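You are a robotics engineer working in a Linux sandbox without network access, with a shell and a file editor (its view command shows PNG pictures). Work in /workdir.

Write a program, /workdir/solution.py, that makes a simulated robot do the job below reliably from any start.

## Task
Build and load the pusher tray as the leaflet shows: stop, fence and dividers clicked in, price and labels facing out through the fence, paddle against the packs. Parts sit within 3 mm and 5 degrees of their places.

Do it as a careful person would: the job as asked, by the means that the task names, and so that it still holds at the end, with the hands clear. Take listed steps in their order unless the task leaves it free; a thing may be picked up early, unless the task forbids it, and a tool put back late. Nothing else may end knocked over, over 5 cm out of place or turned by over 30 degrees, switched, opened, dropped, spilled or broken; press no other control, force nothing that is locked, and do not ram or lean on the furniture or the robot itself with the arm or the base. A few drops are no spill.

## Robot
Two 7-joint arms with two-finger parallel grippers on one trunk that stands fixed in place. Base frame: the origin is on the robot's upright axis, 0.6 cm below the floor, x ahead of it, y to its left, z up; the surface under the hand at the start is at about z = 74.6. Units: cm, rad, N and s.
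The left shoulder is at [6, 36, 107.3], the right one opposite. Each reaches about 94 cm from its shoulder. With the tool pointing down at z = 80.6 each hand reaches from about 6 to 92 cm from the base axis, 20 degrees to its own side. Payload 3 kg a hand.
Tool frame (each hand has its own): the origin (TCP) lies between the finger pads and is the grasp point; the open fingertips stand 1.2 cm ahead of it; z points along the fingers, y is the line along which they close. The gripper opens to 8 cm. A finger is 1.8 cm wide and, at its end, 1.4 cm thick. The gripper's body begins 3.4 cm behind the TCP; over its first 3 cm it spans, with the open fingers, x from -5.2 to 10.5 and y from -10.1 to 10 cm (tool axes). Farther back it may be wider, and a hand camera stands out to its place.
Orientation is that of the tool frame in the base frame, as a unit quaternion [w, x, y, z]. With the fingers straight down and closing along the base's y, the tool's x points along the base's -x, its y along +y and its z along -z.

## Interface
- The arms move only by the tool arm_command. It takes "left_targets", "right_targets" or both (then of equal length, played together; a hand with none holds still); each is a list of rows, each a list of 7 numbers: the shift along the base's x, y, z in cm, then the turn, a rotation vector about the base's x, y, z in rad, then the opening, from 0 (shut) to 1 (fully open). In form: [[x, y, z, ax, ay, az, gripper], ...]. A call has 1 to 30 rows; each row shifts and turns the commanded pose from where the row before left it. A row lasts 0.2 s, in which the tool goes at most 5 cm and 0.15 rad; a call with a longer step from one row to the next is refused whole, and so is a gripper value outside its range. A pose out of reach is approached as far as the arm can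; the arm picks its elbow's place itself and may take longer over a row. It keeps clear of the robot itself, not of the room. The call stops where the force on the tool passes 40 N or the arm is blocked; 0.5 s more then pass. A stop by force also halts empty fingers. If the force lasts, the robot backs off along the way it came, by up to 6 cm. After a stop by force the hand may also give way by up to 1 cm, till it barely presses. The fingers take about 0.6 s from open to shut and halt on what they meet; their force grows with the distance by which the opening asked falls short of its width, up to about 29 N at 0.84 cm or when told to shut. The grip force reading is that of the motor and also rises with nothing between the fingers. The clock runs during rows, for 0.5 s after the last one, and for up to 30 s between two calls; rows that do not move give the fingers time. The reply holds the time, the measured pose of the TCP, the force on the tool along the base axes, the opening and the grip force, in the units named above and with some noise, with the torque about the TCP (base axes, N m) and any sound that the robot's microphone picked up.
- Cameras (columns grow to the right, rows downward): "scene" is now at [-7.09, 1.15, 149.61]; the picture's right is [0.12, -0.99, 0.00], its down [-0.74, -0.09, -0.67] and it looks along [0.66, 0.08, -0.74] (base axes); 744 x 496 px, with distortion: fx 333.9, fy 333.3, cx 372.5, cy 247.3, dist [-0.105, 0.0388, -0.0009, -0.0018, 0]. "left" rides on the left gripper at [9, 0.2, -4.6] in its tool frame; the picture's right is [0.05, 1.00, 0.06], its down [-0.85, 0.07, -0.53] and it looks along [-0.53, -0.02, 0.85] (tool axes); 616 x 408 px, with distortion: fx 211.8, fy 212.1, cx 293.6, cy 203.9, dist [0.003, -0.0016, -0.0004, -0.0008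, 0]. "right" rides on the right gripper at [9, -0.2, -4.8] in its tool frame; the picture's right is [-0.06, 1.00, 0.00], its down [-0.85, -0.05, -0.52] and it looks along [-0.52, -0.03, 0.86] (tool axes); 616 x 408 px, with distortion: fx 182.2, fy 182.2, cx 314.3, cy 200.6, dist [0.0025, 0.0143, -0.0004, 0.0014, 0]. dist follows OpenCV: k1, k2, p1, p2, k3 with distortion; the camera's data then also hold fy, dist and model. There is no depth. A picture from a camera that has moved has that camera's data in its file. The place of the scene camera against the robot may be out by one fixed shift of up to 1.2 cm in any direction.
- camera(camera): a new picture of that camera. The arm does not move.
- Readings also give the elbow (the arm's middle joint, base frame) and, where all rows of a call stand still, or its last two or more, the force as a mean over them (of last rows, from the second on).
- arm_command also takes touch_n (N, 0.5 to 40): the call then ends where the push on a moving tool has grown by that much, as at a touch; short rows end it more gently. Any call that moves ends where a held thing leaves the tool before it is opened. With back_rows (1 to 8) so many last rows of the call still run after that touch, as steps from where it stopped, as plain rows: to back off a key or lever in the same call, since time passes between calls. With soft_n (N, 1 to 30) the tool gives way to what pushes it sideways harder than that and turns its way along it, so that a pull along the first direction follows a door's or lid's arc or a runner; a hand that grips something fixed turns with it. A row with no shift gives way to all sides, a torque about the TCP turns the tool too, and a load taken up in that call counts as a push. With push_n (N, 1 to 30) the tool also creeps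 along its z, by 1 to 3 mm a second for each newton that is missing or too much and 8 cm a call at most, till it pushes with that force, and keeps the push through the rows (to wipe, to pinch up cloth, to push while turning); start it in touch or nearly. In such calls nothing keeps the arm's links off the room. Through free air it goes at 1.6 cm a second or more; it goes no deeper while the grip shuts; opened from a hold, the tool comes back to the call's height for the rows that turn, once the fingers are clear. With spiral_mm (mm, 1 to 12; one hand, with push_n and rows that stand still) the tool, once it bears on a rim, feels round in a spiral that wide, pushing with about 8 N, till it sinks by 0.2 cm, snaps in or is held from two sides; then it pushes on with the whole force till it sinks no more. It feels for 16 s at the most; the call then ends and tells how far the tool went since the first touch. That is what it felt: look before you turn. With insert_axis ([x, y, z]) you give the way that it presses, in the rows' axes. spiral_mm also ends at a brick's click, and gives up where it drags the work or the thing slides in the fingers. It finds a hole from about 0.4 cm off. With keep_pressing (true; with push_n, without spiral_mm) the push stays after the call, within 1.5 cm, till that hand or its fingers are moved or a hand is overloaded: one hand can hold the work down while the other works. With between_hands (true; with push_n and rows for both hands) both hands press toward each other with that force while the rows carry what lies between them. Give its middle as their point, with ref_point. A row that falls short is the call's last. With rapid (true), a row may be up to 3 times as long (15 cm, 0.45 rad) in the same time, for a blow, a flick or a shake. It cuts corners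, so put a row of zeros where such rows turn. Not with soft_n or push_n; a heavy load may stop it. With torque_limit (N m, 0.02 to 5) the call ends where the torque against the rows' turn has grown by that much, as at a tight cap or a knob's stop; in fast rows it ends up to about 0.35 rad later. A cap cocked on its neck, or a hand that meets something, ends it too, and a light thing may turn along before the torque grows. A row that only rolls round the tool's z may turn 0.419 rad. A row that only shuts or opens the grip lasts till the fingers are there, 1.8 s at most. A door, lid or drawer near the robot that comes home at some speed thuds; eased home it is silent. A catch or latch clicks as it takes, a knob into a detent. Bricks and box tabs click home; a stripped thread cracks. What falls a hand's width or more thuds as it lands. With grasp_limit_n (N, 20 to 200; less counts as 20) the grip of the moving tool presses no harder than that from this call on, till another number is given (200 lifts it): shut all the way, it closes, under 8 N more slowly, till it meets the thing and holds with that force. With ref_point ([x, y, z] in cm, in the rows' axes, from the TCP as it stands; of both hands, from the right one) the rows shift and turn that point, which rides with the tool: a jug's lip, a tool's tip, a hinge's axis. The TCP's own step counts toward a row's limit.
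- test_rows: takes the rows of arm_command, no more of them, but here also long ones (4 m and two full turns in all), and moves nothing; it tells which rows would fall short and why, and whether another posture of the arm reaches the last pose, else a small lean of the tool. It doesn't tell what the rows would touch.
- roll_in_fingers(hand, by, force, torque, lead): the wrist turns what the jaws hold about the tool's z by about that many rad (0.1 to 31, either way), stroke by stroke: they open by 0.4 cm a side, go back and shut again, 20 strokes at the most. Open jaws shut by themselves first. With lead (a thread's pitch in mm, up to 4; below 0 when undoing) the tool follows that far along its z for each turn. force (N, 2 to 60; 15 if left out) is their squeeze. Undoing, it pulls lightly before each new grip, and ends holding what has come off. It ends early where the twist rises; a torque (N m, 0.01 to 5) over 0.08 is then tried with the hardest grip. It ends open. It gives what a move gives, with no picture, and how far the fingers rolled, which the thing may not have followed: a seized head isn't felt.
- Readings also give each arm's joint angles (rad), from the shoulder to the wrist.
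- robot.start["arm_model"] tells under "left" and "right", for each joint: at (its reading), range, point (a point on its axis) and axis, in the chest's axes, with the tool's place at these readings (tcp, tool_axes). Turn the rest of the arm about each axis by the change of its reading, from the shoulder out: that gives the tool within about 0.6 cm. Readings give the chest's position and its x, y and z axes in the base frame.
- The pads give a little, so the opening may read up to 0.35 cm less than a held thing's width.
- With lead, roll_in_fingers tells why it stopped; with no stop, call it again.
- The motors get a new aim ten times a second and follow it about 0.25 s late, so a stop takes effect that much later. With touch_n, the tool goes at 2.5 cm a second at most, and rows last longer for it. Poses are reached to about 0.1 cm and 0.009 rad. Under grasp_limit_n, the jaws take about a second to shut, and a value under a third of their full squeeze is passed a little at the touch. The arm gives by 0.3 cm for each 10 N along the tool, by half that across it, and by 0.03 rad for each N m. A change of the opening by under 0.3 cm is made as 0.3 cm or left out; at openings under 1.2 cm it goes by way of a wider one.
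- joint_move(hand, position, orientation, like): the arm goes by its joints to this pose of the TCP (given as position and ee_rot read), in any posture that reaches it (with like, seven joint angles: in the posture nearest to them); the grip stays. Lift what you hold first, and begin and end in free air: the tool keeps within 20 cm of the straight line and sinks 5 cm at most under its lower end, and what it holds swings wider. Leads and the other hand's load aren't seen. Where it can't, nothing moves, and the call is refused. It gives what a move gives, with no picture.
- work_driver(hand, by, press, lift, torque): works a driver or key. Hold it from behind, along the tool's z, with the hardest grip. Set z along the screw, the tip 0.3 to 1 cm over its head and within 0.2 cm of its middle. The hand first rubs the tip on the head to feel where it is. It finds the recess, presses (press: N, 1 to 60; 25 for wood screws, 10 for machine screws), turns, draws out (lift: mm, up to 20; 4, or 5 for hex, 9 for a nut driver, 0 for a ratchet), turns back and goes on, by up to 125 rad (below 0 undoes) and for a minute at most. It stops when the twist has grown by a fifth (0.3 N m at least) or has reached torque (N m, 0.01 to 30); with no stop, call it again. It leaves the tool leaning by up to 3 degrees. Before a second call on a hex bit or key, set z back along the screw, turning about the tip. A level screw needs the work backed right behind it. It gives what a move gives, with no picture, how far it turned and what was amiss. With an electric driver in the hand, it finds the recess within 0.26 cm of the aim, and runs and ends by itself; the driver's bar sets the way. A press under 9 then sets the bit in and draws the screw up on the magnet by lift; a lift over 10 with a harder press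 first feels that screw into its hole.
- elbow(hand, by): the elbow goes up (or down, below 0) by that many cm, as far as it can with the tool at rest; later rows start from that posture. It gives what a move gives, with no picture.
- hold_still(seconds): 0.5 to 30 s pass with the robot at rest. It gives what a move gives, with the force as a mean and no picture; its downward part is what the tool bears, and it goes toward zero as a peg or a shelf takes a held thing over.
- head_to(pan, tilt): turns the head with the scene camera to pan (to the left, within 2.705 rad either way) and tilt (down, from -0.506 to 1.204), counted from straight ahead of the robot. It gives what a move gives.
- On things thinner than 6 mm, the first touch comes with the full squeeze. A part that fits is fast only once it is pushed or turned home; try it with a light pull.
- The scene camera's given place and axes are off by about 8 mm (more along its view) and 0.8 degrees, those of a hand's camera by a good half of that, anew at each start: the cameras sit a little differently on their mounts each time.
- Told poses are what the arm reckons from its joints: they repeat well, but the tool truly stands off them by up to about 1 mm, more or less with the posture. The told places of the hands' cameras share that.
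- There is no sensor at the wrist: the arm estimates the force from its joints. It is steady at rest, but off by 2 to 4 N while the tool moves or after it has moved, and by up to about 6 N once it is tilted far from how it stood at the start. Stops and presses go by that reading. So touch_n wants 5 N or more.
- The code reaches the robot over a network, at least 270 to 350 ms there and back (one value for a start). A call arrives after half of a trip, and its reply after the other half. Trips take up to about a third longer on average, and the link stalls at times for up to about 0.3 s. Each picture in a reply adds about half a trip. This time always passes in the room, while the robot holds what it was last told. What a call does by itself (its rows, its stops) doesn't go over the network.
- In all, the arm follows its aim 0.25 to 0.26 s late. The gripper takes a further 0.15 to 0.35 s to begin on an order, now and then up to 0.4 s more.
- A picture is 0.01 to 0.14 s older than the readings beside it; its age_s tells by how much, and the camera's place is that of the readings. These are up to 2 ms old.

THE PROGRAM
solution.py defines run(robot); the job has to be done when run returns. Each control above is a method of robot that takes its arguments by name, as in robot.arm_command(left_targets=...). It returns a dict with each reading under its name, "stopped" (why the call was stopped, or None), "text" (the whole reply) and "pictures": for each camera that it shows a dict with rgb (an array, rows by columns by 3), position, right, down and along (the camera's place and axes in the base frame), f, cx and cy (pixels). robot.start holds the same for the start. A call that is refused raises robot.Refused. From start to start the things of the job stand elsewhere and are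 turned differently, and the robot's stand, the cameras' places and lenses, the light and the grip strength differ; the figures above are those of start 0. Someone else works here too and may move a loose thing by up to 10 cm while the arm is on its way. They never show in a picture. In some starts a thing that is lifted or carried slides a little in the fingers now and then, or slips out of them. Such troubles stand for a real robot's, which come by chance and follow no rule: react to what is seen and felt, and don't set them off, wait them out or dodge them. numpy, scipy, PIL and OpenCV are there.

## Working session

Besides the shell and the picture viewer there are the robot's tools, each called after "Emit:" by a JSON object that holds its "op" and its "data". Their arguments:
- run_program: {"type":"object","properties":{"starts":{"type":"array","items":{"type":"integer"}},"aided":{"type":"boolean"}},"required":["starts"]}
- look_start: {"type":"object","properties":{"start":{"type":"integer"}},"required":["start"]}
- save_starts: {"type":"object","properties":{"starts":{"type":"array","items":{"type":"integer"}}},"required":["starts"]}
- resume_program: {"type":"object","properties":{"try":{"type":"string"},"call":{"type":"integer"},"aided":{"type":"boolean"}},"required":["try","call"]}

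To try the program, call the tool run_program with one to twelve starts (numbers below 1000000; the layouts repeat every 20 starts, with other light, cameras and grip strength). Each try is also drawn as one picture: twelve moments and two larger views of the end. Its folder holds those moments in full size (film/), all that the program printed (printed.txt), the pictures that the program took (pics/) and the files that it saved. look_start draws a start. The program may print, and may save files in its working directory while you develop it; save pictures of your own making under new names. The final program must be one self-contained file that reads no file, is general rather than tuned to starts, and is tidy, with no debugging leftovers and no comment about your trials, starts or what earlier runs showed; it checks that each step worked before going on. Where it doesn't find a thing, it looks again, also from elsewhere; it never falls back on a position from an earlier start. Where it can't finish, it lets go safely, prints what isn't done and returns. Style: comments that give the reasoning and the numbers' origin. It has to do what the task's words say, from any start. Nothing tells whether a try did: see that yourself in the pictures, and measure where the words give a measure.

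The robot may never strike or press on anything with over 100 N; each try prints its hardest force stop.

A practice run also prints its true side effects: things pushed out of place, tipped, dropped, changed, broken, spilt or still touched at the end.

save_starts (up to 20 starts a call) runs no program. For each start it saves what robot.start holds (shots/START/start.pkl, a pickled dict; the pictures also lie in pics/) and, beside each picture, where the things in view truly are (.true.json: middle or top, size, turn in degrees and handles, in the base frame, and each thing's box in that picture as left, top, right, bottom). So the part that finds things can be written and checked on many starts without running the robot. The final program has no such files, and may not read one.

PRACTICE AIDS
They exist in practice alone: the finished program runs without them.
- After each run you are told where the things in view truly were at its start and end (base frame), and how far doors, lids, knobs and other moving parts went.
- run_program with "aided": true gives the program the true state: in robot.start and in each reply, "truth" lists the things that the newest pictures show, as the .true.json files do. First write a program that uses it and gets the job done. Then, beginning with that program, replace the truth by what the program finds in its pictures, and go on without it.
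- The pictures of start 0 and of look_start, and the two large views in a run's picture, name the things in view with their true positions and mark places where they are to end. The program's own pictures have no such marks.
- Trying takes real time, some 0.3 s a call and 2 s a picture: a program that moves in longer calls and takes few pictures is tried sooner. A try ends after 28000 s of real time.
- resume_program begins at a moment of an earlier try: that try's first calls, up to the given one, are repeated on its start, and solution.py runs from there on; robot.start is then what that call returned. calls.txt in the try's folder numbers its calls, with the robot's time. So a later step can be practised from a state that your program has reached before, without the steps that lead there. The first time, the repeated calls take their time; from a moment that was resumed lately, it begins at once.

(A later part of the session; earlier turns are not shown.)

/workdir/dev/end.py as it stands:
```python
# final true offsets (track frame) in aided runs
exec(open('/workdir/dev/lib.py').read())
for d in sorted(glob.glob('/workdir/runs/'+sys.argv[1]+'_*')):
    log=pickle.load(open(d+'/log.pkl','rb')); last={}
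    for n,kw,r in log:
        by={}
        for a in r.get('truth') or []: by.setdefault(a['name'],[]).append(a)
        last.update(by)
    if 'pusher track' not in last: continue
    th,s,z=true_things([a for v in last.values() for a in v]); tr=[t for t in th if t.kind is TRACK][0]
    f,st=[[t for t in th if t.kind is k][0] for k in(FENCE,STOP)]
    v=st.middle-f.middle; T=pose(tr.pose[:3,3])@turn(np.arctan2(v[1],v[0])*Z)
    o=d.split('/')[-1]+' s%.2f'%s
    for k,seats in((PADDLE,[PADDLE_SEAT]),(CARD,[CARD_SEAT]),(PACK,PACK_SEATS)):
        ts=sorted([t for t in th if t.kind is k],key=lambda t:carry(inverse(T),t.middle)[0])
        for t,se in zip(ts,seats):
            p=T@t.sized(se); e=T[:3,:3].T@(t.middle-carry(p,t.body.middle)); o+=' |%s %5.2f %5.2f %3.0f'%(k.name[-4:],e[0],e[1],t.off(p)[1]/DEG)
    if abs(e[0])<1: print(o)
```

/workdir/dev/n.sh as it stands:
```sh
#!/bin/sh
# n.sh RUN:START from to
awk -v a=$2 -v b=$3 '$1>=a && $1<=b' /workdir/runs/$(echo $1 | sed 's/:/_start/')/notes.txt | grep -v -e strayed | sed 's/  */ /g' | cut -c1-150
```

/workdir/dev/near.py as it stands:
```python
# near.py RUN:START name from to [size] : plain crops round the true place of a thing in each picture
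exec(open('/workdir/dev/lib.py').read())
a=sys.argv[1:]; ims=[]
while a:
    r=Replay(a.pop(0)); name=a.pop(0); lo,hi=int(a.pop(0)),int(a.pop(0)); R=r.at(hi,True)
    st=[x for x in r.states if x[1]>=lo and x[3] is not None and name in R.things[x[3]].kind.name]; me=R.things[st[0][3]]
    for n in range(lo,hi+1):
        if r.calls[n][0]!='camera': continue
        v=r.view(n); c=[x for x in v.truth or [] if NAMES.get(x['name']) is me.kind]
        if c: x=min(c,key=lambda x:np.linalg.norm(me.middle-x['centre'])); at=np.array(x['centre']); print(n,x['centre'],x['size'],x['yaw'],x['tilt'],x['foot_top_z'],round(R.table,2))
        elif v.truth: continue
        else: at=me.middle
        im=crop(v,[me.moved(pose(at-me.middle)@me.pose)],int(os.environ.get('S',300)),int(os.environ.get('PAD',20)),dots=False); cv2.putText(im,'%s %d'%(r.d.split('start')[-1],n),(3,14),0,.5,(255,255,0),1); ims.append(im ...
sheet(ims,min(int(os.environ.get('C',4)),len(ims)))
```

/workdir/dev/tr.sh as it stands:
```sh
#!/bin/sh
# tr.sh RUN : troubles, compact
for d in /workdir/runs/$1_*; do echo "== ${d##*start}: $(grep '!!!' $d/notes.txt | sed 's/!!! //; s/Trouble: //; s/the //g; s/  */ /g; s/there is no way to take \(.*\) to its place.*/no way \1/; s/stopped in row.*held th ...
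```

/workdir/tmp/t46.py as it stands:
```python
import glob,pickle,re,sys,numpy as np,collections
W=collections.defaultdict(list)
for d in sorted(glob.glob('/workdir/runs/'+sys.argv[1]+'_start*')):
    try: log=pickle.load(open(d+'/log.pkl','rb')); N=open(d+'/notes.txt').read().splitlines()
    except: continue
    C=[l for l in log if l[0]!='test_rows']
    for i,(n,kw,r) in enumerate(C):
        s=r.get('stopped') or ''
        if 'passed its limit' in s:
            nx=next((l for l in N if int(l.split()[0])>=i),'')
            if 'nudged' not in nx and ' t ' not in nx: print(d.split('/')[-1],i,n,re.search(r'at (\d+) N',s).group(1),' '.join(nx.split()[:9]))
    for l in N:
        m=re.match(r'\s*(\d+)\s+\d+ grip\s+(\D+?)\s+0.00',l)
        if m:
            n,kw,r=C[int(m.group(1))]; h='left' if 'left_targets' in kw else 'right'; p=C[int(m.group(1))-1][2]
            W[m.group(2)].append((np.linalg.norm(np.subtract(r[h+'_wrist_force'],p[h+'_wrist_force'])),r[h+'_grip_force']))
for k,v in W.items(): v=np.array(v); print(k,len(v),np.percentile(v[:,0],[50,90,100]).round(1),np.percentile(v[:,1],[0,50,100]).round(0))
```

Emit:
{"op": "run_program", "data": {"starts": [204,210,211,212,213,214,215,216,217,218,219], "aided": true}}

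```text
start 204: the program ran to its end; ended at 1319 s after 686 calls; force stops 0; side effects: none; picture: runs/039_start204/film.png
truly, at the start (base frame, cm): pusher track middle [57.0, -1.7, 75.8], turned -113.0 degrees; pusher paddle middle [69.8, 35.4, 78.6], turned 55.0 degrees; coil spring middle [48.3, -28.0, 76.9], turned 88.0 degrees; sprout price card middle [37.5, -23.7, 78.1], turned -110.0 degrees; slim sprout pack middle [74.9, 21.2, 79.8], turned 179.0 degrees; slim sprout pack middle [55.4, 23.2, 79.8], turned -138.0 degrees; slim sprout pack middle [62.1, -24.8, 79.8], turned -67.0 degrees; rear stop middle [48.2, -40.6, 75.6], turned -165.0 degrees; clear fence middle [41.3, 28.2, 75.4], turned 120.0 degrees; lane divider middle [36.8, 3.3, 77.6], turned -94.0 degrees; lane divider middle [43.7, 4.1, 77.6], turned -96.0 degrees; spring holder middle [48.3, -28.0, 75.6], turned -92.0 degrees; card holder middle [37.4, -23.7, 75.6], turned -110.0 degrees; leaflet middle [81.3, -9.0, 88.6], turned -92.0 degrees
truly, at the end (base frame, cm): pusher track middle [56.9, -1.6, 75.8], turned -113.0 degrees; pusher paddle middle [55.5, -5.0, 79.9], turned -114.0 degrees; coil spring middle [55.2, -5.6, 78.8], turned 66.0 degrees; sprout price card middle [62.8, 12.0, 79.8], turned 157.0 degrees; slim sprout pack middle [57.6, -0.3, 81.9], turned 156.0 degrees; slim sprout pack middle [61.5, 9.1, 81.9], turned 156.0 degrees; slim sprout pack middle [59.4, 4.3, 81.9], turned 156.0 degrees; rear stop middle [51.9, -13.3, 77.2], turned -113.0 degrees; clear fence middle [62.8, 12.0, 77.8], turned 67.0 degrees; lane divider middle [52.1, 1.9, 78.3], turned -113.0 degrees; lane divider middle [62.8, -2.7, 78.3], turned -113.0 degrees
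The tray is built and loaded.

start 210: the program ran to its end; ended at 1365 s after 714 calls; force stops 0; side effects: none; picture: runs/039_start210/film.png
truly, at the start (base frame, cm): pusher track middle [64.5, 7.7, 75.4], turned -86.0 degrees; pusher paddle middle [77.0, 27.0, 77.9], turned 5.0 degrees; coil spring middle [63.4, -25.2, 76.4], turned 84.0 degrees; sprout price card middle [62.9, 33.8, 77.4], turned -137.0 degrees; slim sprout pack middle [73.0, -17.0, 79.0], turned -135.0 degrees; slim sprout pack middle [55.7, 45.7, 79.0], turned -133.0 degrees; slim sprout pack middle [54.8, -19.0, 79.0], turned -65.0 degrees; rear stop middle [74.1, -36.8, 75.3], turned -112.0 degrees; clear fence middle [46.6, 23.4, 75.1], turned 100.0 degrees; lane divider middle [50.2, -2.9, 77.1], turned -97.0 degrees; lane divider middle [54.7, 3.0, 77.1], turned -89.0 degrees; spring holder middle [63.4, -25.2, 75.3], turned -96.0 degrees; card holder middle [63.0, 33.7, 75.3], turned -137.0 degrees
truly, at the end (base frame, cm): pusher track middle [64.5, 7.9, 75.4], turned -86.0 degrees; pusher paddle middle [64.8, 4.6, 79.1], turned -85.0 degrees; coil spring middle [64.9, 4.0, 78.1], turned 95.0 degrees; sprout price card middle [63.6, 21.0, 79.0], turned -175.0 degrees; slim sprout pack middle [63.8, 18.2, 80.9], turned -176.0 degrees; slim sprout pack middle [64.1, 13.6, 80.9], turned -175.0 degrees; slim sprout pack middle [64.3, 9.2, 80.9], turned -175.0 degrees; rear stop middle [65.4, -3.3, 76.7], turned 94.0 degrees; clear fence middle [63.6, 21.0, 77.2], turned 94.0 degrees; lane divider middle [59.3, 8.6, 77.7], turned -86.0 degrees; lane divider middle [69.6, 9.4, 77.7], turned -86.0 degrees
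The tray is built and loaded.

start 211: the program ran to its end; ended at 1278 s after 650 calls; force stops 0; side effects: none; picture: runs/039_start211/film.png
truly, at the start (base frame, cm): pusher track middle [64.2, -1.2, 74.5], turned -101.0 degrees; pusher paddle middle [36.1, -26.1, 77.2], turned -13.0 degrees; coil spring middle [48.1, -29.2, 75.6], turned 83.0 degrees; sprout price card middle [60.6, -26.5, 76.7], turned 109.0 degrees; slim sprout pack middle [80.8, 18.7, 78.4], turned -140.0 degrees; slim sprout pack middle [54.5, 27.8, 78.4], turned 115.0 degrees; slim sprout pack middle [71.9, 27.4, 78.4], turned -111.0 degrees; rear stop middle [59.3, -41.2, 74.3], turned -169.0 degrees; clear fence middle [51.2, 10.1, 74.1], turned -13.0 degrees; lane divider middle [41.0, 3.9, 76.3], turned -98.0 degrees; lane divider middle [45.7, -11.3, 76.3], turned -105.0 degrees; card holder middle [60.7, -26.4, 74.3], turned 109.0 degrees; spring holder middle [48.1, -29.2, 74.3], turned -94.0 degrees; leaflet middle [88.0, -14.5, 85.9], turned -111.0 degrees
truly, at the end (base frame, cm): pusher track middle [64.2, -1.0, 74.5], turned -101.0 degrees; pusher paddle middle [63.6, -4.6, 78.5], turned -101.0 degrees; coil spring middle [63.5, -5.4, 77.4], turned 79.0 degrees; sprout price card middle [66.9, 13.1, 78.4], turned 170.0 degrees; slim sprout pack middle [66.3, 10.1, 80.5], turned 169.0 degrees; slim sprout pack middle [64.5, 0.3, 80.5], turned 169.0 degrees; slim sprout pack middle [65.5, 5.0, 80.5], turned 169.0 degrees; rear stop middle [61.9, -13.1, 75.9], turned -101.0 degrees; clear fence middle [66.9, 13.1, 76.4], turned 80.0 degrees; lane divider middle [58.9, 1.3, 76.9], turned -101.0 degrees; lane divider middle [70.0, -0.8,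 76.9], turned -101.0 degrees
The tray is built and loaded.

start 212: the program ran to its end; ended at 1155 s after 607 calls; force stops 0; side effects: none; picture: runs/039_start212/film.png
truly, at the start (base frame, cm): pusher track middle [54.5, -18.4, 75.7], turned -91.0 degrees; pusher paddle middle [59.2, -43.0, 78.3], turned -164.0 degrees; coil spring middle [47.5, -44.7, 76.7], turned 80.0 degrees; sprout price card middle [83.2, 9.3, 77.8], turned 171.0 degrees; slim sprout pack middle [59.7, 3.1, 79.4], turned 95.0 degrees; slim sprout pack middle [39.6, -33.7, 79.4], turned 82.0 degrees; slim sprout pack middle [59.4, 16.1, 79.4], turned 125.0 degrees; rear stop middle [41.6, 11.1, 75.5], turned -160.0 degrees; clear fence middle [54.6, -55.8, 75.3], turned -158.0 degrees; lane divider middle [36.3, -11.7, 77.4], turned -87.0 degrees; lane divider middle [40.1, -9.5, 77.4], turned -84.0 degrees; spring holder middle [47.5, -44.7, 75.5], turned -100.0 degrees; card holder middle [83.2, 9.2, 75.5], turned 171.0 degrees; leaflet middle [80.3, -23.8, 88.9], turned -101.0 degrees
truly, at the end (base frame, cm): pusher track middle [54.6, -18.1, 75.7], turned -91.0 degrees; pusher paddle middle [54.5, -21.5, 79.4], turned -91.0 degrees; coil spring middle [54.4, -22.3, 78.4], turned -91.0 degrees; sprout price card middle [54.7, -4.6, 79.4], turned 180.0 degrees; slim sprout pack middle [54.8, -7.5, 81.3], turned 179.0 degrees; slim sprout pack middle [54.6, -16.8, 81.3], turned 179.0 degrees; slim sprout pack middle [54.6, -12.3, 81.3], turned 179.0 degrees; rear stop middle [54.4, -29.8, 77.0], turned -91.0 degrees; clear fence middle [54.7, -4.5, 77.5], turned 89.0 degrees; lane divider middle [49.3, -16.9, 78.0], turned -91.0 degrees; lane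 divider middle [59.9, -17.0, 78.0], turned -91.0 degrees; spring holder middle [47.7, -44.7, 75.5], turned -100.0 degrees; plum middle [58.1, 76.8, 77.7], turned -16.0 degrees; plum middle [64.9, 76.0, 77.7], turned 75.0 degrees
The tray is built and loaded.

start 213: the program ran to its end; ended at 1372 s after 690 calls; force stops 0; side effects: none; picture: runs/039_start213/film.png
truly, at the start (base frame, cm): pusher track middle [51.9, -7.4, 74.9], turned -71.0 degrees; pusher paddle middle [60.7, 29.2, 77.4], turned -15.0 degrees; coil spring middle [44.5, -32.1, 75.8], turned 70.0 degrees; sprout price card middle [64.9, 20.6, 76.9], turned 26.0 degrees; slim sprout pack middle [34.9, -38.0, 78.4], turned -91.0 degrees; slim sprout pack middle [54.4, 13.8, 78.4], turned -53.0 degrees; slim sprout pack middle [63.8, -39.3, 78.4], turned -97.0 degrees; rear stop middle [43.8, 21.9, 74.7], turned -109.0 degrees; clear fence middle [41.5, -45.5, 74.5], turned 84.0 degrees; lane divider middle [33.0, -3.8, 76.5], turned -95.0 degrees; lane divider middle [38.9, -13.8, 76.5], turned -81.0 degrees; leaflet middle [80.5, -16.0, 86.7], turned -102.0 degrees; card holder middle [64.9, 20.7, 74.7], turned 26.0 degrees; spring holder middle [44.5, -32.1, 74.7], turned -108.0 degrees
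truly, at the end (base frame, cm): pusher track middle [51.8, -7.2, 74.9], turned -71.0 degrees; pusher paddle middle [52.8, -10.0, 78.5], turned -71.0 degrees; coil spring middle [53.1, -10.7, 77.5], turned 109.0 degrees; sprout price card middle [47.6, 5.1, 78.4], turned -161.0 degrees; slim sprout pack middle [49.8, -1.6, 80.3], turned -161.0 degrees; slim sprout pack middle [51.1, -5.8, 80.3], turned -161.0 degrees; slim sprout pack middle [48.4, 2.4, 80.3], turned -161.0 degrees; rear stop middle [55.4, -17.7, 76.1], turned 109.0 degrees; clear fence middle [47.6, 5.1, 76.6], turned -71.0 degrees; lane divider middle [46.6, -7.8, 77.1], turned -71.0 degrees; lane divider middle [56.2, -4.5, 77.1], turned -71.0 degrees; plum middle [51.6, 84.2, 77.0], turned -12.0 degrees; plum middle [58.4, 83.8, 77.0], turned 78.0 degrees
Not done: push the paddle against the packs; find every part in its place

start 214: the program ran to its end; ended at 1400 s after 715 calls; force stops 0; side effects: none; picture: runs/039_start214/film.png
truly, at the start (base frame, cm): pusher track middle [60.6, 3.8, 75.7], turned -94.0 degrees; pusher paddle middle [66.4, 32.4, 78.4], turned -5.0 degrees; coil spring middle [51.7, -30.4, 76.7], turned 69.0 degrees; sprout price card middle [90.8, 24.9, 77.9], turned 69.0 degrees; slim sprout pack middle [39.9, -21.8, 79.6], turned -85.0 degrees; slim sprout pack middle [67.4, -26.7, 79.6], turned -31.0 degrees; slim sprout pack middle [59.9, 46.0, 79.6], turned -16.0 degrees; rear stop middle [51.2, 33.3, 75.5], turned -141.0 degrees; clear fence middle [58.7, -36.5, 75.3], turned -72.0 degrees; lane divider middle [44.1, 4.8, 77.5], turned -104.0 degrees; lane divider middle [48.3, -1.7, 77.5], turned -98.0 degrees; spring holder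 middle [51.7, -30.4, 75.5], turned -111.0 degrees; leaflet middle [87.1, -13.1, 88.2], turned -103.0 degrees; card holder middle [90.9, 24.9, 75.5], turned 69.0 degrees
truly, at the end (base frame, cm): pusher track middle [60.7, 4.1, 75.7], turned -94.0 degrees; pusher paddle middle [60.5, 0.6, 79.7], turned -94.0 degrees; coil spring middle [60.5, -0.2, 78.6], turned -94.0 degrees; sprout price card middle [61.6, 18.4, 79.6], turned 176.0 degrees; slim sprout pack middle [60.9, 5.6, 81.6], turned 176.0 degrees; slim sprout pack middle [61.5, 15.4, 81.6], turned 176.0 degrees; slim sprout pack middle [61.1, 10.3, 81.6], turned 176.0 degrees; rear stop middle [59.9, -8.1, 77.1], turned 86.0 degrees; clear fence middle [61.6, 18.4, 77.6], turned -94.0 degrees; lane divider middle [55.2, 5.7, 78.1], turned -94.0 degrees; lane divider middle [66.4, 5.0, 78.1], turned -94.0 degrees
The tray is built and loaded.

start 215: the program ran to its end; ended at 1062 s after 587 calls; force stops 0; side effects: none; picture: runs/039_start215/film.png
truly, at the start (base frame, cm): pusher track middle [52.3, 8.5, 75.1], turned -82.0 degrees; pusher paddle middle [60.7, 31.5, 77.9], turned -137.0 degrees; coil spring middle [45.9, -20.4, 76.2], turned 94.0 degrees; sprout price card middle [35.5, -20.1, 77.4], turned -75.0 degrees; slim sprout pack middle [61.4, -19.2, 79.2], turned -105.0 degrees; slim sprout pack middle [35.2, 42.3, 79.2], turned -23.0 degrees; slim sprout pack middle [60.1, 49.3, 79.2], turned -78.0 degrees; rear stop middle [45.2, -35.0, 75.0], turned -54.0 degrees; clear fence middle [43.8, 29.2, 74.7], turned -55.0 degrees; lane divider middle [31.9, 6.4, 77.0], turned -72.0 degrees; lane divider middle [38.2, -0.2, 77.0], turned -88.0 degrees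; leaflet middle [75.6, 4.1, 88.2], turned -84.0 degrees; spring holder middle [45.9, -20.4, 75.0], turned -86.0 degrees; card holder middle [35.4, -20.1, 75.0], turned -75.0 degrees
truly, at the end (base frame, cm): pusher track middle [52.3, 8.6, 75.1], turned -82.0 degrees; pusher paddle middle [52.8, 5.0, 79.2], turned -82.0 degrees; coil spring middle [52.9, 4.3, 78.1], turned 98.0 degrees; sprout price card middle [50.4, 23.1, 79.1], turned -172.0 degrees; slim sprout pack middle [50.7, 20.0, 81.2], turned -173.0 degrees; slim sprout pack middle [52.2, 10.1, 81.2], turned -172.0 degrees; slim sprout pack middle [51.6, 14.9, 81.2], turned -172.0 degrees; rear stop middle [54.0, -3.9, 76.6], turned -83.0 degrees; clear fence middle [50.4, 23.1, 77.1], turned -82.0 degrees; lane divider middle [46.5, 9.1, 77.6], turned -82.0 degrees; lane divider middle [57.8, 10.6, 77.6], turned -82.0 degrees
The tray is built and loaded.

start 216: the program ran to its end; ended at 1251 s after 637 calls; force stops 0; side effects: none; picture: runs/039_start216/film.png
truly, at the start (base frame, cm): pusher track middle [62.3, -0.7, 75.8], turned -62.0 degrees; pusher paddle middle [49.2, -31.1, 78.5], turned 31.0 degrees; coil spring middle [63.9, -35.8, 76.9], turned 94.0 degrees; sprout price card middle [61.5, 22.2, 78.0], turned -9.0 degrees; slim sprout pack middle [80.5, -24.6, 79.6], turned 19.0 degrees; slim sprout pack middle [52.3, 25.9, 79.6], turned -80.0 degrees; slim sprout pack middle [63.5, 45.9, 79.6], turned -139.0 degrees; rear stop middle [41.9, 23.6, 75.7], turned -57.0 degrees; clear fence middle [75.8, -35.5, 75.5], turned -37.0 degrees; lane divider middle [47.0, -13.3, 77.6], turned -90.0 degrees; lane divider middle [52.8, -7.4, 77.6], turned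 -76.0 degrees; spring holder middle [63.9, -35.8, 75.7], turned -86.0 degrees; card holder middle [61.5, 22.1, 75.7], turned -9.0 degrees; leaflet middle [85.4, 8.1, 88.6], turned -76.0 degrees
truly, at the end (base frame, cm): pusher track middle [62.2, -0.3, 75.8], turned -63.0 degrees; pusher paddle middle [63.7, -3.4, 79.7], turned -62.0 degrees; coil spring middle [64.1, -4.0, 78.7], turned 118.0 degrees; sprout price card middle [56.1, 11.9, 79.6], turned -153.0 degrees; slim sprout pack middle [57.5, 9.4, 81.5], turned -153.0 degrees; slim sprout pack middle [61.6, 0.9, 81.5], turned -152.0 degrees; slim sprout pack middle [59.5, 5.0, 81.5], turned -152.0 degrees; rear stop middle [67.5, -10.8, 77.2], turned -63.0 degrees; clear fence middle [56.1, 11.9, 77.7], turned -63.0 degrees; lane divider middle [56.9, -1.7, 78.2], turned -64.0 degrees; lane divider middle [66.5, 3.1, 78.2], turned 117.0 degrees; plum middle [34.0, 84.1, 77.9], turned 5.0 degrees; plum middle [40.6, 85.8, 77.9], turned 96.0 degrees; plum middle [38.9, 92.4, 77.9], turned -101.0 degrees
The tray is built and loaded.

start 217: the program ran to its end; ended at 1656 s after 775 calls; force stops 1, the hardest at 43 N; side effects: none; picture: runs/039_start217/film.png
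truly, at the start (base frame, cm): pusher track middle [73.2, -13.0, 75.1], turned 76.0 degrees; pusher paddle middle [86.7, 16.7, 77.6], turned -80.0 degrees; coil spring middle [59.2, -35.1, 76.0], turned 48.0 degrees; sprout price card middle [50.3, -30.5, 77.1], turned -79.0 degrees; slim sprout pack middle [65.9, -42.2, 78.7], turned -143.0 degrees; slim sprout pack middle [72.6, 12.3, 78.7], turned -96.0 degrees; slim sprout pack middle [78.2, 35.2, 78.7], turned 133.0 degrees; rear stop middle [53.5, -57.7, 74.9], turned -96.0 degrees; clear fence middle [61.5, 9.0, 74.7], turned -21.0 degrees; lane divider middle [52.7, -11.6, 76.7], turned -93.0 degrees; lane divider middle [59.2, -10.4, 76.7], turned -83.0 degrees; card holder middle [50.1, -30.5, 74.9], turned -79.0 degrees; spring holder middle [59.2, -35.1, 74.9], turned -132.0 degrees
truly, at the end (base frame, cm): pusher track middle [73.1, -13.3, 75.1], turned 77.0 degrees; pusher paddle middle [75.0, -5.6, 78.7], turned 76.0 degrees; coil spring middle [75.1, -4.9, 77.8], turned 76.0 degrees; sprout price card middle [70.1, -26.1, 78.7], turned -13.0 degrees; slim sprout pack middle [73.7, -10.1, 80.6], turned -14.0 degrees; slim sprout pack middle [70.7, -23.5, 80.6], turned -13.0 degrees; slim sprout pack middle [59.2, -4.6, 78.1], turned 86.0 degrees; rear stop middle [75.7, -2.3, 76.4], turned 77.0 degrees; clear fence middle [70.0, -26.2, 76.8], turned 77.0 degrees; lane divider middle [77.9, -15.6, 77.3], turned -103.0 degrees; lane divider middle [67.8, -13.3, 77.3], turned -103.0 degrees
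Not done: load the middle pack; push the paddle against the packs; find every part in its

start 218: the program ran to its end; ended at 1730 s after 818 calls; force stops 0; side effects: none; picture: runs/039_start218/film.png
truly, at the start (base frame, cm): pusher track middle [76.4, -10.8, 75.7], turned 79.0 degrees; pusher paddle middle [72.6, -30.1, 78.3], turned -110.0 degrees; coil spring middle [59.7, -36.6, 76.7], turned -132.0 degrees; sprout price card middle [80.8, 20.6, 77.8], turned -34.0 degrees; slim sprout pack middle [53.5, -30.1, 79.5], turned -104.0 degrees; slim sprout pack middle [70.8, 9.1, 79.5], turned 16.0 degrees; slim sprout pack middle [78.6, 32.6, 79.5], turned 0.0 degrees; rear stop middle [68.8, 23.9, 75.5], turned 115.0 degrees; clear fence middle [70.6, -42.9, 75.3], turned 62.0 degrees; lane divider middle [65.5, -8.6, 77.4], turned -110.0 degrees; lane divider middle [53.9, -4.1, 77.4], turned -113.0 degrees; spring holder middle [59.7, -36.6, 75.5], turned -129.0 degrees
truly, at the end (base frame, cm): pusher track middle [76.4, -10.8, 75.7], turned 79.0 degrees; pusher paddle middle [77.1, -7.4, 79.5], turned 79.0 degrees; coil spring middle [77.3, -6.5, 78.5], turned -101.0 degrees; sprout price card middle [80.8, 20.6, 77.8], turned -34.0 degrees; slim sprout pack middle [54.5, -19.5, 79.5], turned 0.0 degrees; slim sprout pack middle [53.1, -29.9, 79.5], turned 61.0 degrees; slim sprout pack middle [81.3, 33.1, 79.5], turned -1.0 degrees; rear stop middle [78.8, 0.8, 77.1], turned 79.0 degrees; clear fence middle [73.7, -24.4, 77.6], turned 78.0 degrees; lane divider middle [65.5, -8.6, 77.4], turned -110.0 degrees; lane divider middle [53.9, -4.1, 77.4], turned -113.0 degrees
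Not done: put the price card in; leave the card's holder where it was; click the first div

start 219: the program ran to its end; ended at 1367 s after 673 calls; force stops 0; side effects: none; picture: runs/039_start219/film.png
truly, at the start (base frame, cm): pusher track middle [62.3, -7.4, 75.0], turned -84.0 degrees; pusher paddle middle [63.3, -40.8, 77.8], turned 99.0 degrees; coil spring middle [48.3, -33.2, 76.1], turned 106.0 degrees; sprout price card middle [54.2, 26.2, 77.2], turned -94.0 degrees; slim sprout pack middle [70.4, 15.3, 79.0], turned -103.0 degrees; slim sprout pack middle [58.5, 16.4, 79.0], turned -3.0 degrees; slim sprout pack middle [40.2, -28.2, 79.0], turned -88.0 degrees; rear stop middle [43.0, 17.2, 74.8], turned 123.0 degrees; clear fence middle [40.0, -43.9, 74.6], turned 79.0 degrees; lane divider middle [36.3, -7.9, 76.8], turned -91.0 degrees; lane divider middle [47.9, -10.9, 76.8], turned -86.0 degrees; spring holder middle [48.3, -33.2, 74.8], turned -74.0 degrees; card holder middle [54.0, 26.2, 74.8], turned -94.0 degrees; leaflet middle [84.0, -14.6, 87.3], turned -92.0 degrees
truly, at the end (base frame, cm): pusher track middle [62.3, -7.4, 75.0], turned -83.0 degrees; pusher paddle middle [62.7, -11.0, 79.0], turned -84.0 degrees; coil spring middle [62.8, -11.8, 78.0], turned -84.0 degrees; sprout price card middle [60.6, 7.0, 79.0], turned -174.0 degrees; slim sprout pack middle [61.1, 4.0, 81.0], turned -173.0 degrees; slim sprout pack middle [62.2, -6.0, 81.0], turned -174.0 degrees; slim sprout pack middle [61.7, -1.2, 81.0], turned -174.0 degrees; rear stop middle [63.7, -19.8, 76.4], turned -84.0 degrees; clear fence middle [60.7, 7.1, 77.0], turned -84.0 degrees; lane divider middle [56.5, -6.8, 77.5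], turned -83.0 degrees; lane divider middle [67.8, -5.5, 77.5], turned -83.0 degrees; plum middle [54.9, 85.4, 77.0], turned -12.0 degrees
The tray is built and loaded.
```

```bash
cd /workdir; sh dev/tr.sh 039 44; OMP_NUM_THREADS=1 python dev/end.py 039; python tmp/t46.py 039 | grep start
```

```text
== 204:  651 The tray is built and loaded.
== 210:  382 divider has slipped out of fingers; 679 The tray is built and loaded.
== 211:  493 pack has slipped out of fingers; 618 The tray is built and loaded.
== 212:  533 paddle does not slide along rail; 577 The tray is built and loaded.
== 213:  245 left arm has no clear way; 294 left arm fell short; 441 left arm fell short; 653 paddle is not in its seat; 653 no hand can get at paddle; 653 no hand can get at paddle; 653 no hand can get at paddle; 653 no hand can get at paddle; 653 no hand can get at paddle; 653 no hand can get at paddle; 653 no hand can get at paddle; 653 no hand can get at paddle; 653 no hand can get at paddle; 655 Not done: push paddle against packs
== 214:  220 REAL DROP; 446 divider did not click; 678 The tray is built and loaded.
== 215:  558 The tray is built and loaded.
== 216:  605 The tray is built and loaded.
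== 217:  564 REAL DROP; 586 no way pack; 605 no way pack; 623 by its width, pack lies other way up; 634 no way pack; 651 by its width, pack lies other way up; 661 no way pack; 690 by its width, pack lies other way up; 708 REAL DROP; 729 no way pack; 732 Not done: load middle pack
== 218:  446 right arm fell short; 451 price card is not to be read; 491 price card is not to be read; 531 price card is not to be read; 570 price card is not to be read; 610 price card is not to be read; 650 price card is not to be read; 690 price card is not to be read; 729 price card is not to be read; 769 price card is not to be read; 786 Not done: put price card in
== 219:  512 REAL DROP; 639 The tray is built and loaded.
039_start204 s1.07 |ddle  0.08  0.06   1 |card -0.01  0.04   0 |pack -0.00 -0.01   1 |pack  0.09 -0.04   1 |pack -0.02  0.13   1
039_start210 s0.95 |ddle  0.12  0.06   1 |card  0.03  0.07   1 |pack  0.02  0.06   0 |pack  0.05  0.02   1 |pack -0.02 -0.10   1
039_start211 s1.04 |ddle  0.16  0.09   0 |card -0.00  0.01   1 |pack -0.01 -0.02   0 |pack  0.15  0.15   0 |pack  0.07  0.05   0
039_start212 s0.99 |ddle  0.10 -0.06   0 |card  0.12 -0.06   1 |pack  0.10  0.07   0 |pack  0.17 -0.07   0 |pack  0.03 -0.02   0
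039_start213 s0.94 |ddle -0.19  0.04   0 |card  0.02  0.01   0 |pack  0.05 -0.11   0 |pack -0.24 -0.08   0 |pack -0.28 -0.21   0
039_start214 s1.04 |ddle  0.02  0.02   0 |card  0.02 -0.02   0 |pack -0.04  0.07   0 |pack  0.08  0.00   0 |pack -0.11  0.10   0
039_start215 s1.06 |ddle  0.07  0.02   0 |card  0.05  0.03   0 |pack  0.03 -0.08   1 |pack  0.10  0.14   0 |pack -0.06  0.10   0
039_start216 s0.99 |ddle  0.12 -0.05   1 |card  0.07  0.02   0 |pack  0.00  0.15   0 |pack  0.06 -0.03   1 |pack -0.00  0.00   1
039_start219 s1.05 |ddle  0.09 -0.00   0 |card  0.04 -0.09   0 |pack -0.03  0.07   1 |pack  0.14  0.09   0 |pack  0.02  0.06   0
```

```bash
cd /workdir && sh dev/n.sh 039:213 600 653 | cut -c1-100 | head -40 | grep -v "no hand\|reach paddle inf"; echo; sh dev/n.sh 039:218 395 492 | cut -c1-110 | grep -v "confirm track"
```

```text
 606 1289 lower pack 0.00 0.02 -0.03 0.04 1.00
 617 1301 confirm track sup 0.88 moved 0.02 0.0 err(-0.06 0.07 -0.06|0 t0) 0.87 0.00
 617 1301 confirm pack sup 0.62 moved 0.13 0.3 err(-0.01 -0.07 -0.04|0 t0) 0.73 1.00
 617 1301 check pack 1.00 0.13 0.01
 617 1301 STEP move_paddle 209.07
 617 1301 reach paddle 13.66
 626 1324 confirm track sup 0.92 moved 0.06 0.0 err(-0.04 0.00 -0.06|0 t0) 0.93 0.00
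 626 1324 confirm paddle sup 0.69 moved 0.10 0.3 err(-0.02 0.01 -0.13|1 t0) 0.79 0.00
 630 1332 confirm track sup 0.88 moved 0.01 0.0 err(-0.05 0.01 -0.06|0 t0) 0.91 0.00
 630 1332 confirm track sup 0.88 moved 0.00 0.0 err(-0.05 0.01 -0.06|0 t0) 0.92 0.00
 630 1332 confirm paddle sup 0.57 moved 0.16 0.6 err(-0.07 -0.01 -0.12|0 t0) 0.73 0.00
 630 1332 pushed paddle 2.50 2.49 -2.00 0.40 0.00
 633 1336 confirm track sup 0.91 moved 0.03 0.0 err(-0.06 -0.02 -0.07|0 t0) 0.93 0.00
 633 1336 confirm track sup 0.90 moved 0.00 0.0 err(-0.06 -0.02 -0.07|0 t0) 0.93 0.00
 633 1336 confirm paddle sup 0.43 moved 0.12 0.3 err(0.06 -0.12 -0.13|0 t0) 0.62 0.00
 633 1336 pushed paddle 2.19 0.46 -0.60 -0.50 0.20
 636 1339 confirm track sup 0.90 moved 0.01 0.0 err(-0.05 -0.02 -0.07|0 t0) 0.93 0.00
 636 1339 confirm track sup 0.90 moved 0.00 0.0 err(-0.05 -0.02 -0.07|0 t0) 0.93 0.00
 636 1339 confirm paddle sup 0.46 moved 0.10 0.3 err(0.07 -0.20 -0.13|1 t0) 0.62 0.00
 636 1339 pushed paddle 0.46 0.13 -1.50 -0.90 0.20
 639 1342 confirm track sup 0.91 moved 0.02 0.0 err(-0.06 -0.02 -0.07|0 t0) 0.93 0.00
 639 1342 confirm track sup 0.91 moved 0.00 0.0 err(-0.07 -0.02 -0.08|0 t0) 0.93 0.00
 639 1342 confirm paddle sup 0.48 moved 0.03 0.3 err(0.04 -0.22 -0.13|2 t0) 0.64 0.00
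 639 1342 pushed paddle 0.13 0.05 -1.40 -1.50 0.00
 644 1348 confirm track sup 0.90 moved 0.05 0.0 err(-0.03 0.01 -0.07|0 t0) 0.93 0.00
 644 1348 confirm paddle sup 0.58 moved 0.26 0.5 err(-0.03 0.04 -0.13|2 t0) 0.74 0.00
 644 1348 check paddle 1.00 0.22 0.03
 653 1365 confirm track sup 0.93 moved 0.04 0.0 err(-0.07 0.03 -0.07|0 t0) 0.93 0.00
 653 1365 confirm paddle sup 0.71 moved 0.02 0.5 err(-0.05 0.08 -0.13|1 t0) 0.82 0.00
 653 1365 check paddle 1.00 0.24 0.02
 653 !!! Trouble: the paddle is not in its seat

 401 884 weigh pack sup 0.63 moved 0.11 0.2 err(0.06 0.02 -0.11|0 t0) 0.63 0.57 2.00
 401 884 load pack sup 0.63 moved 0.16 0.3 err(0.10 0.01 -0.09|1 t0) 0.63 0.00
 405 897 down pack 0.09
 408 901 plan card holder 8.74 1.00 1.00 1.00
 408 901 plan pack 3.16 1.00 1.00 0.00
 413 918 confirm pack sup 0.58 moved 0.11 3.4 err(0.02 -0.15 -0.15|3 t0) 0.69 1.00
 416 926 grip pack 0.00 4.69 4.63 -0.09 0.07 -0.01
 424 938 weigh pack sup 0.65 moved 0.09 2.4 err(-0.04 0.00 -0.06|1 t0) 0.65 0.57 2.00
 424 938 load pack sup 0.69 moved 0.06 3.1 err(-0.00 0.01 -0.05|1 t0) 0.65 0.00
 428 950 down pack 0.01
 431 955 plan card holder 8.26 1.00 1.00 1.00
 431 955 plan pack 3.96 1.00 1.00 0.00
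 436 968 confirm pack sup 0.66 moved 0.13 1.5 err(-0.06 0.05 -0.15|0 t0) 0.70 0.79
 439 976 grip pack 0.00 4.59 4.63 -0.02 0.02 -0.02
 445 986 refused 60.58 10.79 103.19
 446 !!! Trouble: the right arm fell short
 451 1000 confirm card holder sup 0.00 moved 0.00 0.0 err(0.11 0.03 -0.13|180 t0) 0.44 0.00
 451 !!! Trouble: the price card is not to be read
 459 1015 confirm card holder sup 0.32 moved 0.09 0.2 err(0.04 -0.02 -0.13|180 t0) 0.30 0.00
 459 1015 search card holder 
 459 1015 search price card sup 0.34 mer 0.24 err(-7.18 -19.60 -3.13|92 t3) 
 459 1015 nest price card sup 0.46 moved 0.06 179.6 err(0.07 -0.06 -0.11|179 t3) 0.00
 459 1015 nest price card sup 0.46 moved 0.06 0.4 err(0.07 -0.06 -0.11|1 t3) 0.00
 459 1015 nest price card sup 0.17 moved 45.63 22.7 err(-7.22 -45.06 1.48|22 t3) 0.00
 459 1015 nest price card sup 0.18 moved 45.63 157.3 err(-7.22 -45.06 1.48|158 t3) 0.00
 467 1036 confirm card holder sup 0.34 moved 0.09 0.1 err(0.04 -0.03 -0.12|180 t0) 0.33 0.00
 467 1036 search card holder 
 467 1036 search price card sup 0.38 mer 0.24 err(14.27 -2.12 -3.13|94 t3) 
 467 1036 nest price card sup 0.51 moved 0.01 179.9 err(0.01 -0.03 -0.12|180 t3) 0.84
 467 1036 nest price card sup 0.51 moved 0.01 0.1 err(0.01 -0.03 -0.12|0 t3) -0.84
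 467 1036 nest price card sup 0.12 moved 45.63 22.7 err(-7.22 -45.06 1.48|22 t3) 0.93
 467 1036 nest price card sup 0.12 moved 45.63 157.3 err(-7.22 -45.06 1.48|158 t3) -0.93
 486 1078 confirm card holder sup 0.61 moved 0.07 0.0 0.68 0.00
 486 1078 confirm card holder sup 0.61 moved 0.02 0.0 0.68 0.00
 486 1078 confirm price card sup 0.71 moved 0.07 1.1 err(-0.02 0.03 -0.08|2 t3) 0.61 1.00
 486 1078 confirm card holder sup 0.64 moved 0.03 0.0 0.71 0.00
 491 1088 confirm card holder sup 0.37 moved 0.11 0.3 err(0.14 0.05 -0.07|179 t0) 0.63 0.00
 491 !!! Trouble: the price card is not to be read
```

```bash
cd /workdir && sed -n '/    def route/,$p' src/e_room.py | head -90; grep -c refused runs/039_*/notes.txt | paste -sd' ' | sed 's/runs.039_start//g; s/.notes.txt//g'; cat dev/rec.py; python dev/c.py 039:213 l 290 294 | cut -c1-200; python dev/c.py 039:213 l 438 441 | cut -c1-200;  python dev/c.py 039:218 r 444 446 | cut -c1-200
```

```text
    def route(self, arm, goal):
        """The lowest clear way to the goal: straight up, across by the joints, and straight down.

        Gives the tool poses at both ends of the way across and the postures along it, or None.
        """
        ends, (last, strain) = (arm.aim, goal), arm.postures(goal)
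        if np.isinf(strain[0]):
            return None
        at_ends = self.passing_gaps(arm, ends, [arm.joints, last[0]])
        for height in min(T[2, 3] for T in ends) + np.array([0, 3, 6, 9, 13, 17, 22, 28, 35]):
            (rise, rising), (fall, falling) = arm.climb(arm.aim, height, arm.joints), arm.climb(goal, height)
            # Legs of one radian at most keep the tool as near to their chords as joint_move wants.
            legs = 1 + int(abs(falling[-1] - rising[-1])[:6].max())
            arched = min(rise[-1][2, 3], fall[-1][2, 3]) < height - 1       # an end is too far off to be raised
            keys = np.linspace(rising[-1], falling[-1], 1 + max(legs, 3 * arched))
            if arched:
                keys[1:-1] = [arm.climb(T, height, q)[1][-1] for T, q in zip(arm.forward(keys)[0], keys)][1:-1]
            # So many cm, at most, does the hand move for one radian of each joint.
            count = 1 + int((abs(np.diff(keys, axis=0)) * [80, 80, 60, 60, 35, 35, 12]).max() / 2.5)
            across = np.vstack([np.linspace(a, b, 1 + count)[1:] for a, b in zip(keys, keys[1:])])
            tools, joints = np.array([*rise, *arm.forward(across)[0][:-1], *fall]), [*rising, *across[:-1], *falling]
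            # Near its ends, a way need be no freer than the end itself.
            wanted = np.min([np.minimum(PASSING, gap - 0.3 + 0.12 * np.linalg.norm((tools - end)[:, :2, 3], axis=1))
                             for gap, end in zip(at_ends, ends)], axis=0)
            if (self.passing_gaps(arm, tools, joints) >= wanted).all():
                return rise[-1], fall[-1], keys[1:]
        return None

    def travel(self, arm, goal, then=()):
        """Take the arm to the goal. Tells whether there is a way, and it reaches the poses meant to follow."""
        route = self.route(arm, goal)
        if not route:
            return False
        lifted, over, postures = route
        pace, stopped = 0.5 if arm.load else 0.8, None
        if lifted[2, 3] > arm.aim[2, 3] or not arm.load and abs(arm.width - arm.opening) > 0.3:
            stopped = arm.go(lifted, pace=pace)
        stopped = stopped or arm.swing(postures, over)
        if not stopped and over[2, 3] > goal[2, 3]:
            stopped = arm.go(goal, pace=pace)
        distance, angle = apart(arm.pose, goal)
        if stopped or distance > 1 or angle > 3 * DEG:
            arm.aim = arm.pose
            arm.shunned += [] if stopped else [goal, *then]
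            raise Trouble(stopped or f"the {arm.name} arm fell short")
        return not then or arm.can_follow(then)

    def park(self, arm):
        """If the way is barred, the other arm leaves first; else this one feels its way up."""
        other = self.other(arm)
        for _ in range(4):
            if arm.parked() or self.travel(arm, arm.parking):
                return
            if other.parked() or other.load or not self.travel(other, other.parking):
                arm.feel(shift(z=6) @ arm.aim, step=0.5, force=10)
        raise Trouble(f"the {arm.name} arm has no way out")

    def make_way(self, arm, tools):
        """Park the other arm if it is near any of these tool poses."""
        joints = arm.postures(tools)[0]
        if not self.other(arm).load and self.gaps_to_other_arm(arm, *arm.balls(tools, joints, OPEN)).min() < PASSING:
            self.park(self.other(arm))

    def bring(self, arm, goal, then=()):
        """Travel, with the other arm out of the way; an empty hand may start afresh from its parking place."""
        self.make_way(arm, [goal, *then])
        for first in [None] + [a for a in (self.other(arm), arm) if not a.load]:
            if first:
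                self.park(first)
            if self.travel(arm, goal, then):
                return
        arm.shunned += [goal, *then]
        raise Trouble(f"the {arm.name} arm has no clear way")
204:0 210:0 211:3 212:0 213:1 214:1 215:0 216:0 217:1 218:4 219:0
import pickle, json, time, traceback
LIMIT=3000
class Recorder:
    """dev only: logs every call and reply (pictures without pixels)"""
    def __init__(s,robot):
        s.r=robot; s.start=robot.start; s.Refused=robot.Refused; s.log=[('start',{},s.thin(robot.start))]; s.n=0; s.truth=robot.start.get('truth')
    def thin(s,r):
        r=dict(r); r['pictures']={k:{a:b for a,b in v.items() if a!='rgb'} for k,v in r.get('pictures',{}).items()}; return r
    def __getattr__(s,name):
        f=getattr(s.r,name)
        def g(**kw):
            s.n+=1
            try: r=f(**kw)
            except s.Refused as e: s.log.append((name,kw,{'refused':str(e)})); raise
            s.log.append((name,kw,s.thin(r)))
            if r.get('time',0)>LIMIT: raise KeyError('dev time limit')
            if r.get('truth'): s.truth=r['truth']
            return r
        return g
    def save(s): pickle.dump(s.log,open('log.pkl','wb'))
290 joint 0 642.2 [ 40.71  -2.97 109.18] w 8.0 g 0.0 F [ 2.1 -0.1  2.5]  
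291 arm_c 5 644.1 [40.73 -2.91 92.26] w 8.0 g 0.0 F [-0.1  1.6  2.7]  
292 cam left
293 joint_move {'refused': 'it found no way there; nothing moved'}
294 arm_c 13 649.0 [38.97 -4.53 93.11] w 8.0 g 0.0 F [0.6 0.9 1.3]  
438 joint 0 949.6 [ 53.53  -4.88 122.03] w 8.0 g 0.1 F [1.9 0.2 1.2]  
439 joint 0 952.0 [ 40.08  -3.97 124.34] w 8.0 g 0.2 F [ 2.4 -0.3  0. ]  
440 joint 0 954.3 [ 28.2    1.59 120.95] w 8.0 g 0.0 F [ 1.2 -0.1  2.1]  
441 arm_c 8 956.7 [ 28.15   1.63 100.12] w 8.0 g 0.0 F [ 0.8 -0.2  0.5]  
444 joint 0 986.1 [ 63.38 -35.1  109.54] w 7.99 g 0.0 F [-0.7  1.3 -0.2]  
445 joint_move {'refused': 'it found no way there; nothing moved'}
446 arm_c 21 991.5 [ 60.99   9.6  103.39] w 7.99 g 0.0 F [-1.6  0.4  0.1]  
```

```bash
cd /workdir && sh dev/n.sh 039:217 560 730 | grep -v "confirm track\|reach\|touch\|confirm divider" | cut -c1-84 | sed 's/there is no way.*/no way/'; C=6 S=200 python dev/near.py 039:217 pack 611 620 039:217 pack 680 681 | cut -c1-70
```

```text
 561 1092 grip pack 0.00 4.39 4.41 0.05 -0.03 0.13
 564 !!! Trouble: stopped in row 6 (left hand): the held thing left the tool; the co
 578 1119 search pack sup 0.43 mer 0.58 err(-0.47 0.25 -0.04|92 t90) 
 584 1169 nudged pack 14.00 0.00 3.40 1.20 5.30
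 586 !!! Trouble: no way
 597 1188 search pack sup 0.62 mer 0.68 err(-0.07 0.03 -0.08|180 t90) 
 603 1238 nudged pack 4.97 0.28 -0.20 -1.10 2.70
 605 !!! Trouble: no way
 615 1258 search pack sup 0.44 mer 0.58 err(-0.01 -0.36 0.01|176 t93) 
 615 1258 plan pack 9.25 1.00 0.00 0.00
 618 1292 confirm pack sup 0.42 moved 0.58 2.3 err(-0.27 -0.27 0.52|175 t93) 0.55 1.
 620 1295 confirm pack sup 0.51 moved 0.30 3.4 err(-0.52 -0.43 0.52|172 t93) 0.62 1.
 623 1305 grip pack 0.00 3.69 4.41 -0.03 0.03 -0.01
 623 !!! Trouble: by its width, the pack lies the other way up
 632 1329 nudged pack 4.00 0.00 1.00 2.90 6.50
 634 !!! Trouble: no way
 644 1348 search pack sup 0.41 mer 0.60 err(0.03 -0.63 0.02|176 t93) 
 644 1348 plan pack 8.81 1.00 0.00 0.00
 646 1380 confirm pack sup 0.44 moved 0.22 0.2 err(0.06 -0.41 0.01|176 t93) 0.56 0.9
 648 1383 confirm pack sup 0.51 moved 0.62 2.2 err(-0.29 -0.38 0.53|174 t93) 0.60 1.
 651 1395 grip pack 0.00 3.74 4.41 -0.05 0.03 0.03
 651 !!! Trouble: by its width, the pack lies the other way up
 659 1417 nudged pack 4.00 0.00 1.60 3.10 5.50
 661 !!! Trouble: no way
 671 1436 search pack sup 0.43 mer 0.61 err(0.21 -0.32 0.04|180 t93) 
 671 1436 plan pack 9.25 1.00 0.00 0.00
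 673 1469 confirm pack sup 0.37 moved 0.41 1.2 err(0.03 -0.69 0.04|179 t93) 0.51 0.9
 683 1486 search pack sup 0.43 mer 0.58 err(0.26 -0.15 -0.00|180 t93) 
 683 1486 plan pack 9.20 1.00 0.00 0.00
 685 1518 confirm pack sup 0.36 moved 0.50 2.2 err(0.14 -0.64 -0.01|179 t93) 0.50 0.
 687 1521 confirm pack sup 0.45 moved 0.39 0.3 err(0.06 -0.48 -0.00|180 t93) 0.57 1.
 690 1533 grip pack 0.00 3.88 4.41 0.02 0.02 0.04
 690 !!! Trouble: by its width, the pack lies the other way up
 692 1537 plan pack 13.02 1.00 0.00 0.00
 697 1548 confirm pack sup 0.48 moved 0.52 3.0 err(-0.28 -0.18 -0.51|180 t93) 0.62 1
 699 1551 confirm pack sup 0.57 moved 0.13 2.9 err(-0.40 -0.16 -0.51|178 t93) 0.63 1
 702 1560 grip pack 0.00 4.45 4.41 -0.03 0.06 -0.01
 705 1562 refused 59.74 4.85 87.04
 708 !!! Trouble: stopped in row 10 (left hand): the held thing left the tool; the c
 721 1597 search pack sup 0.61 mer 0.70 err(0.18 -0.11 -0.10|90 t90) 
 727 1646 nudged pack 4.97 0.28 0.20 -1.30 0.30
 729 !!! Trouble: no way
 730 1650 STEP finish 377.59
611 [78.5, 39.1, 78.1] [8.1, 4.4, 9.1] -173.0 93 [73.9, 82.4] 74.04
613 [78.5, 39.1, 78.1] [8.1, 4.4, 9.1] -173.0 93 [73.9, 82.4] 74.04
615 [78.5, 39.1, 78.1] [8.1, 4.4, 9.1] -173.0 93 [73.9, 82.4] 74.04
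618 [78.5, 39.1, 78.1] [8.1, 4.4, 9.1] -173.0 93 [73.9, 82.4] 74.04
620 [78.5, 39.1, 78.1] [8.1, 4.4, 9.1] -173.0 93 [73.9, 82.4] 74.04
681 [74.3, 32.6, 78.1] [8.1, 4.4, 9.1] -161.0 93 [73.9, 82.4] 74.04
```

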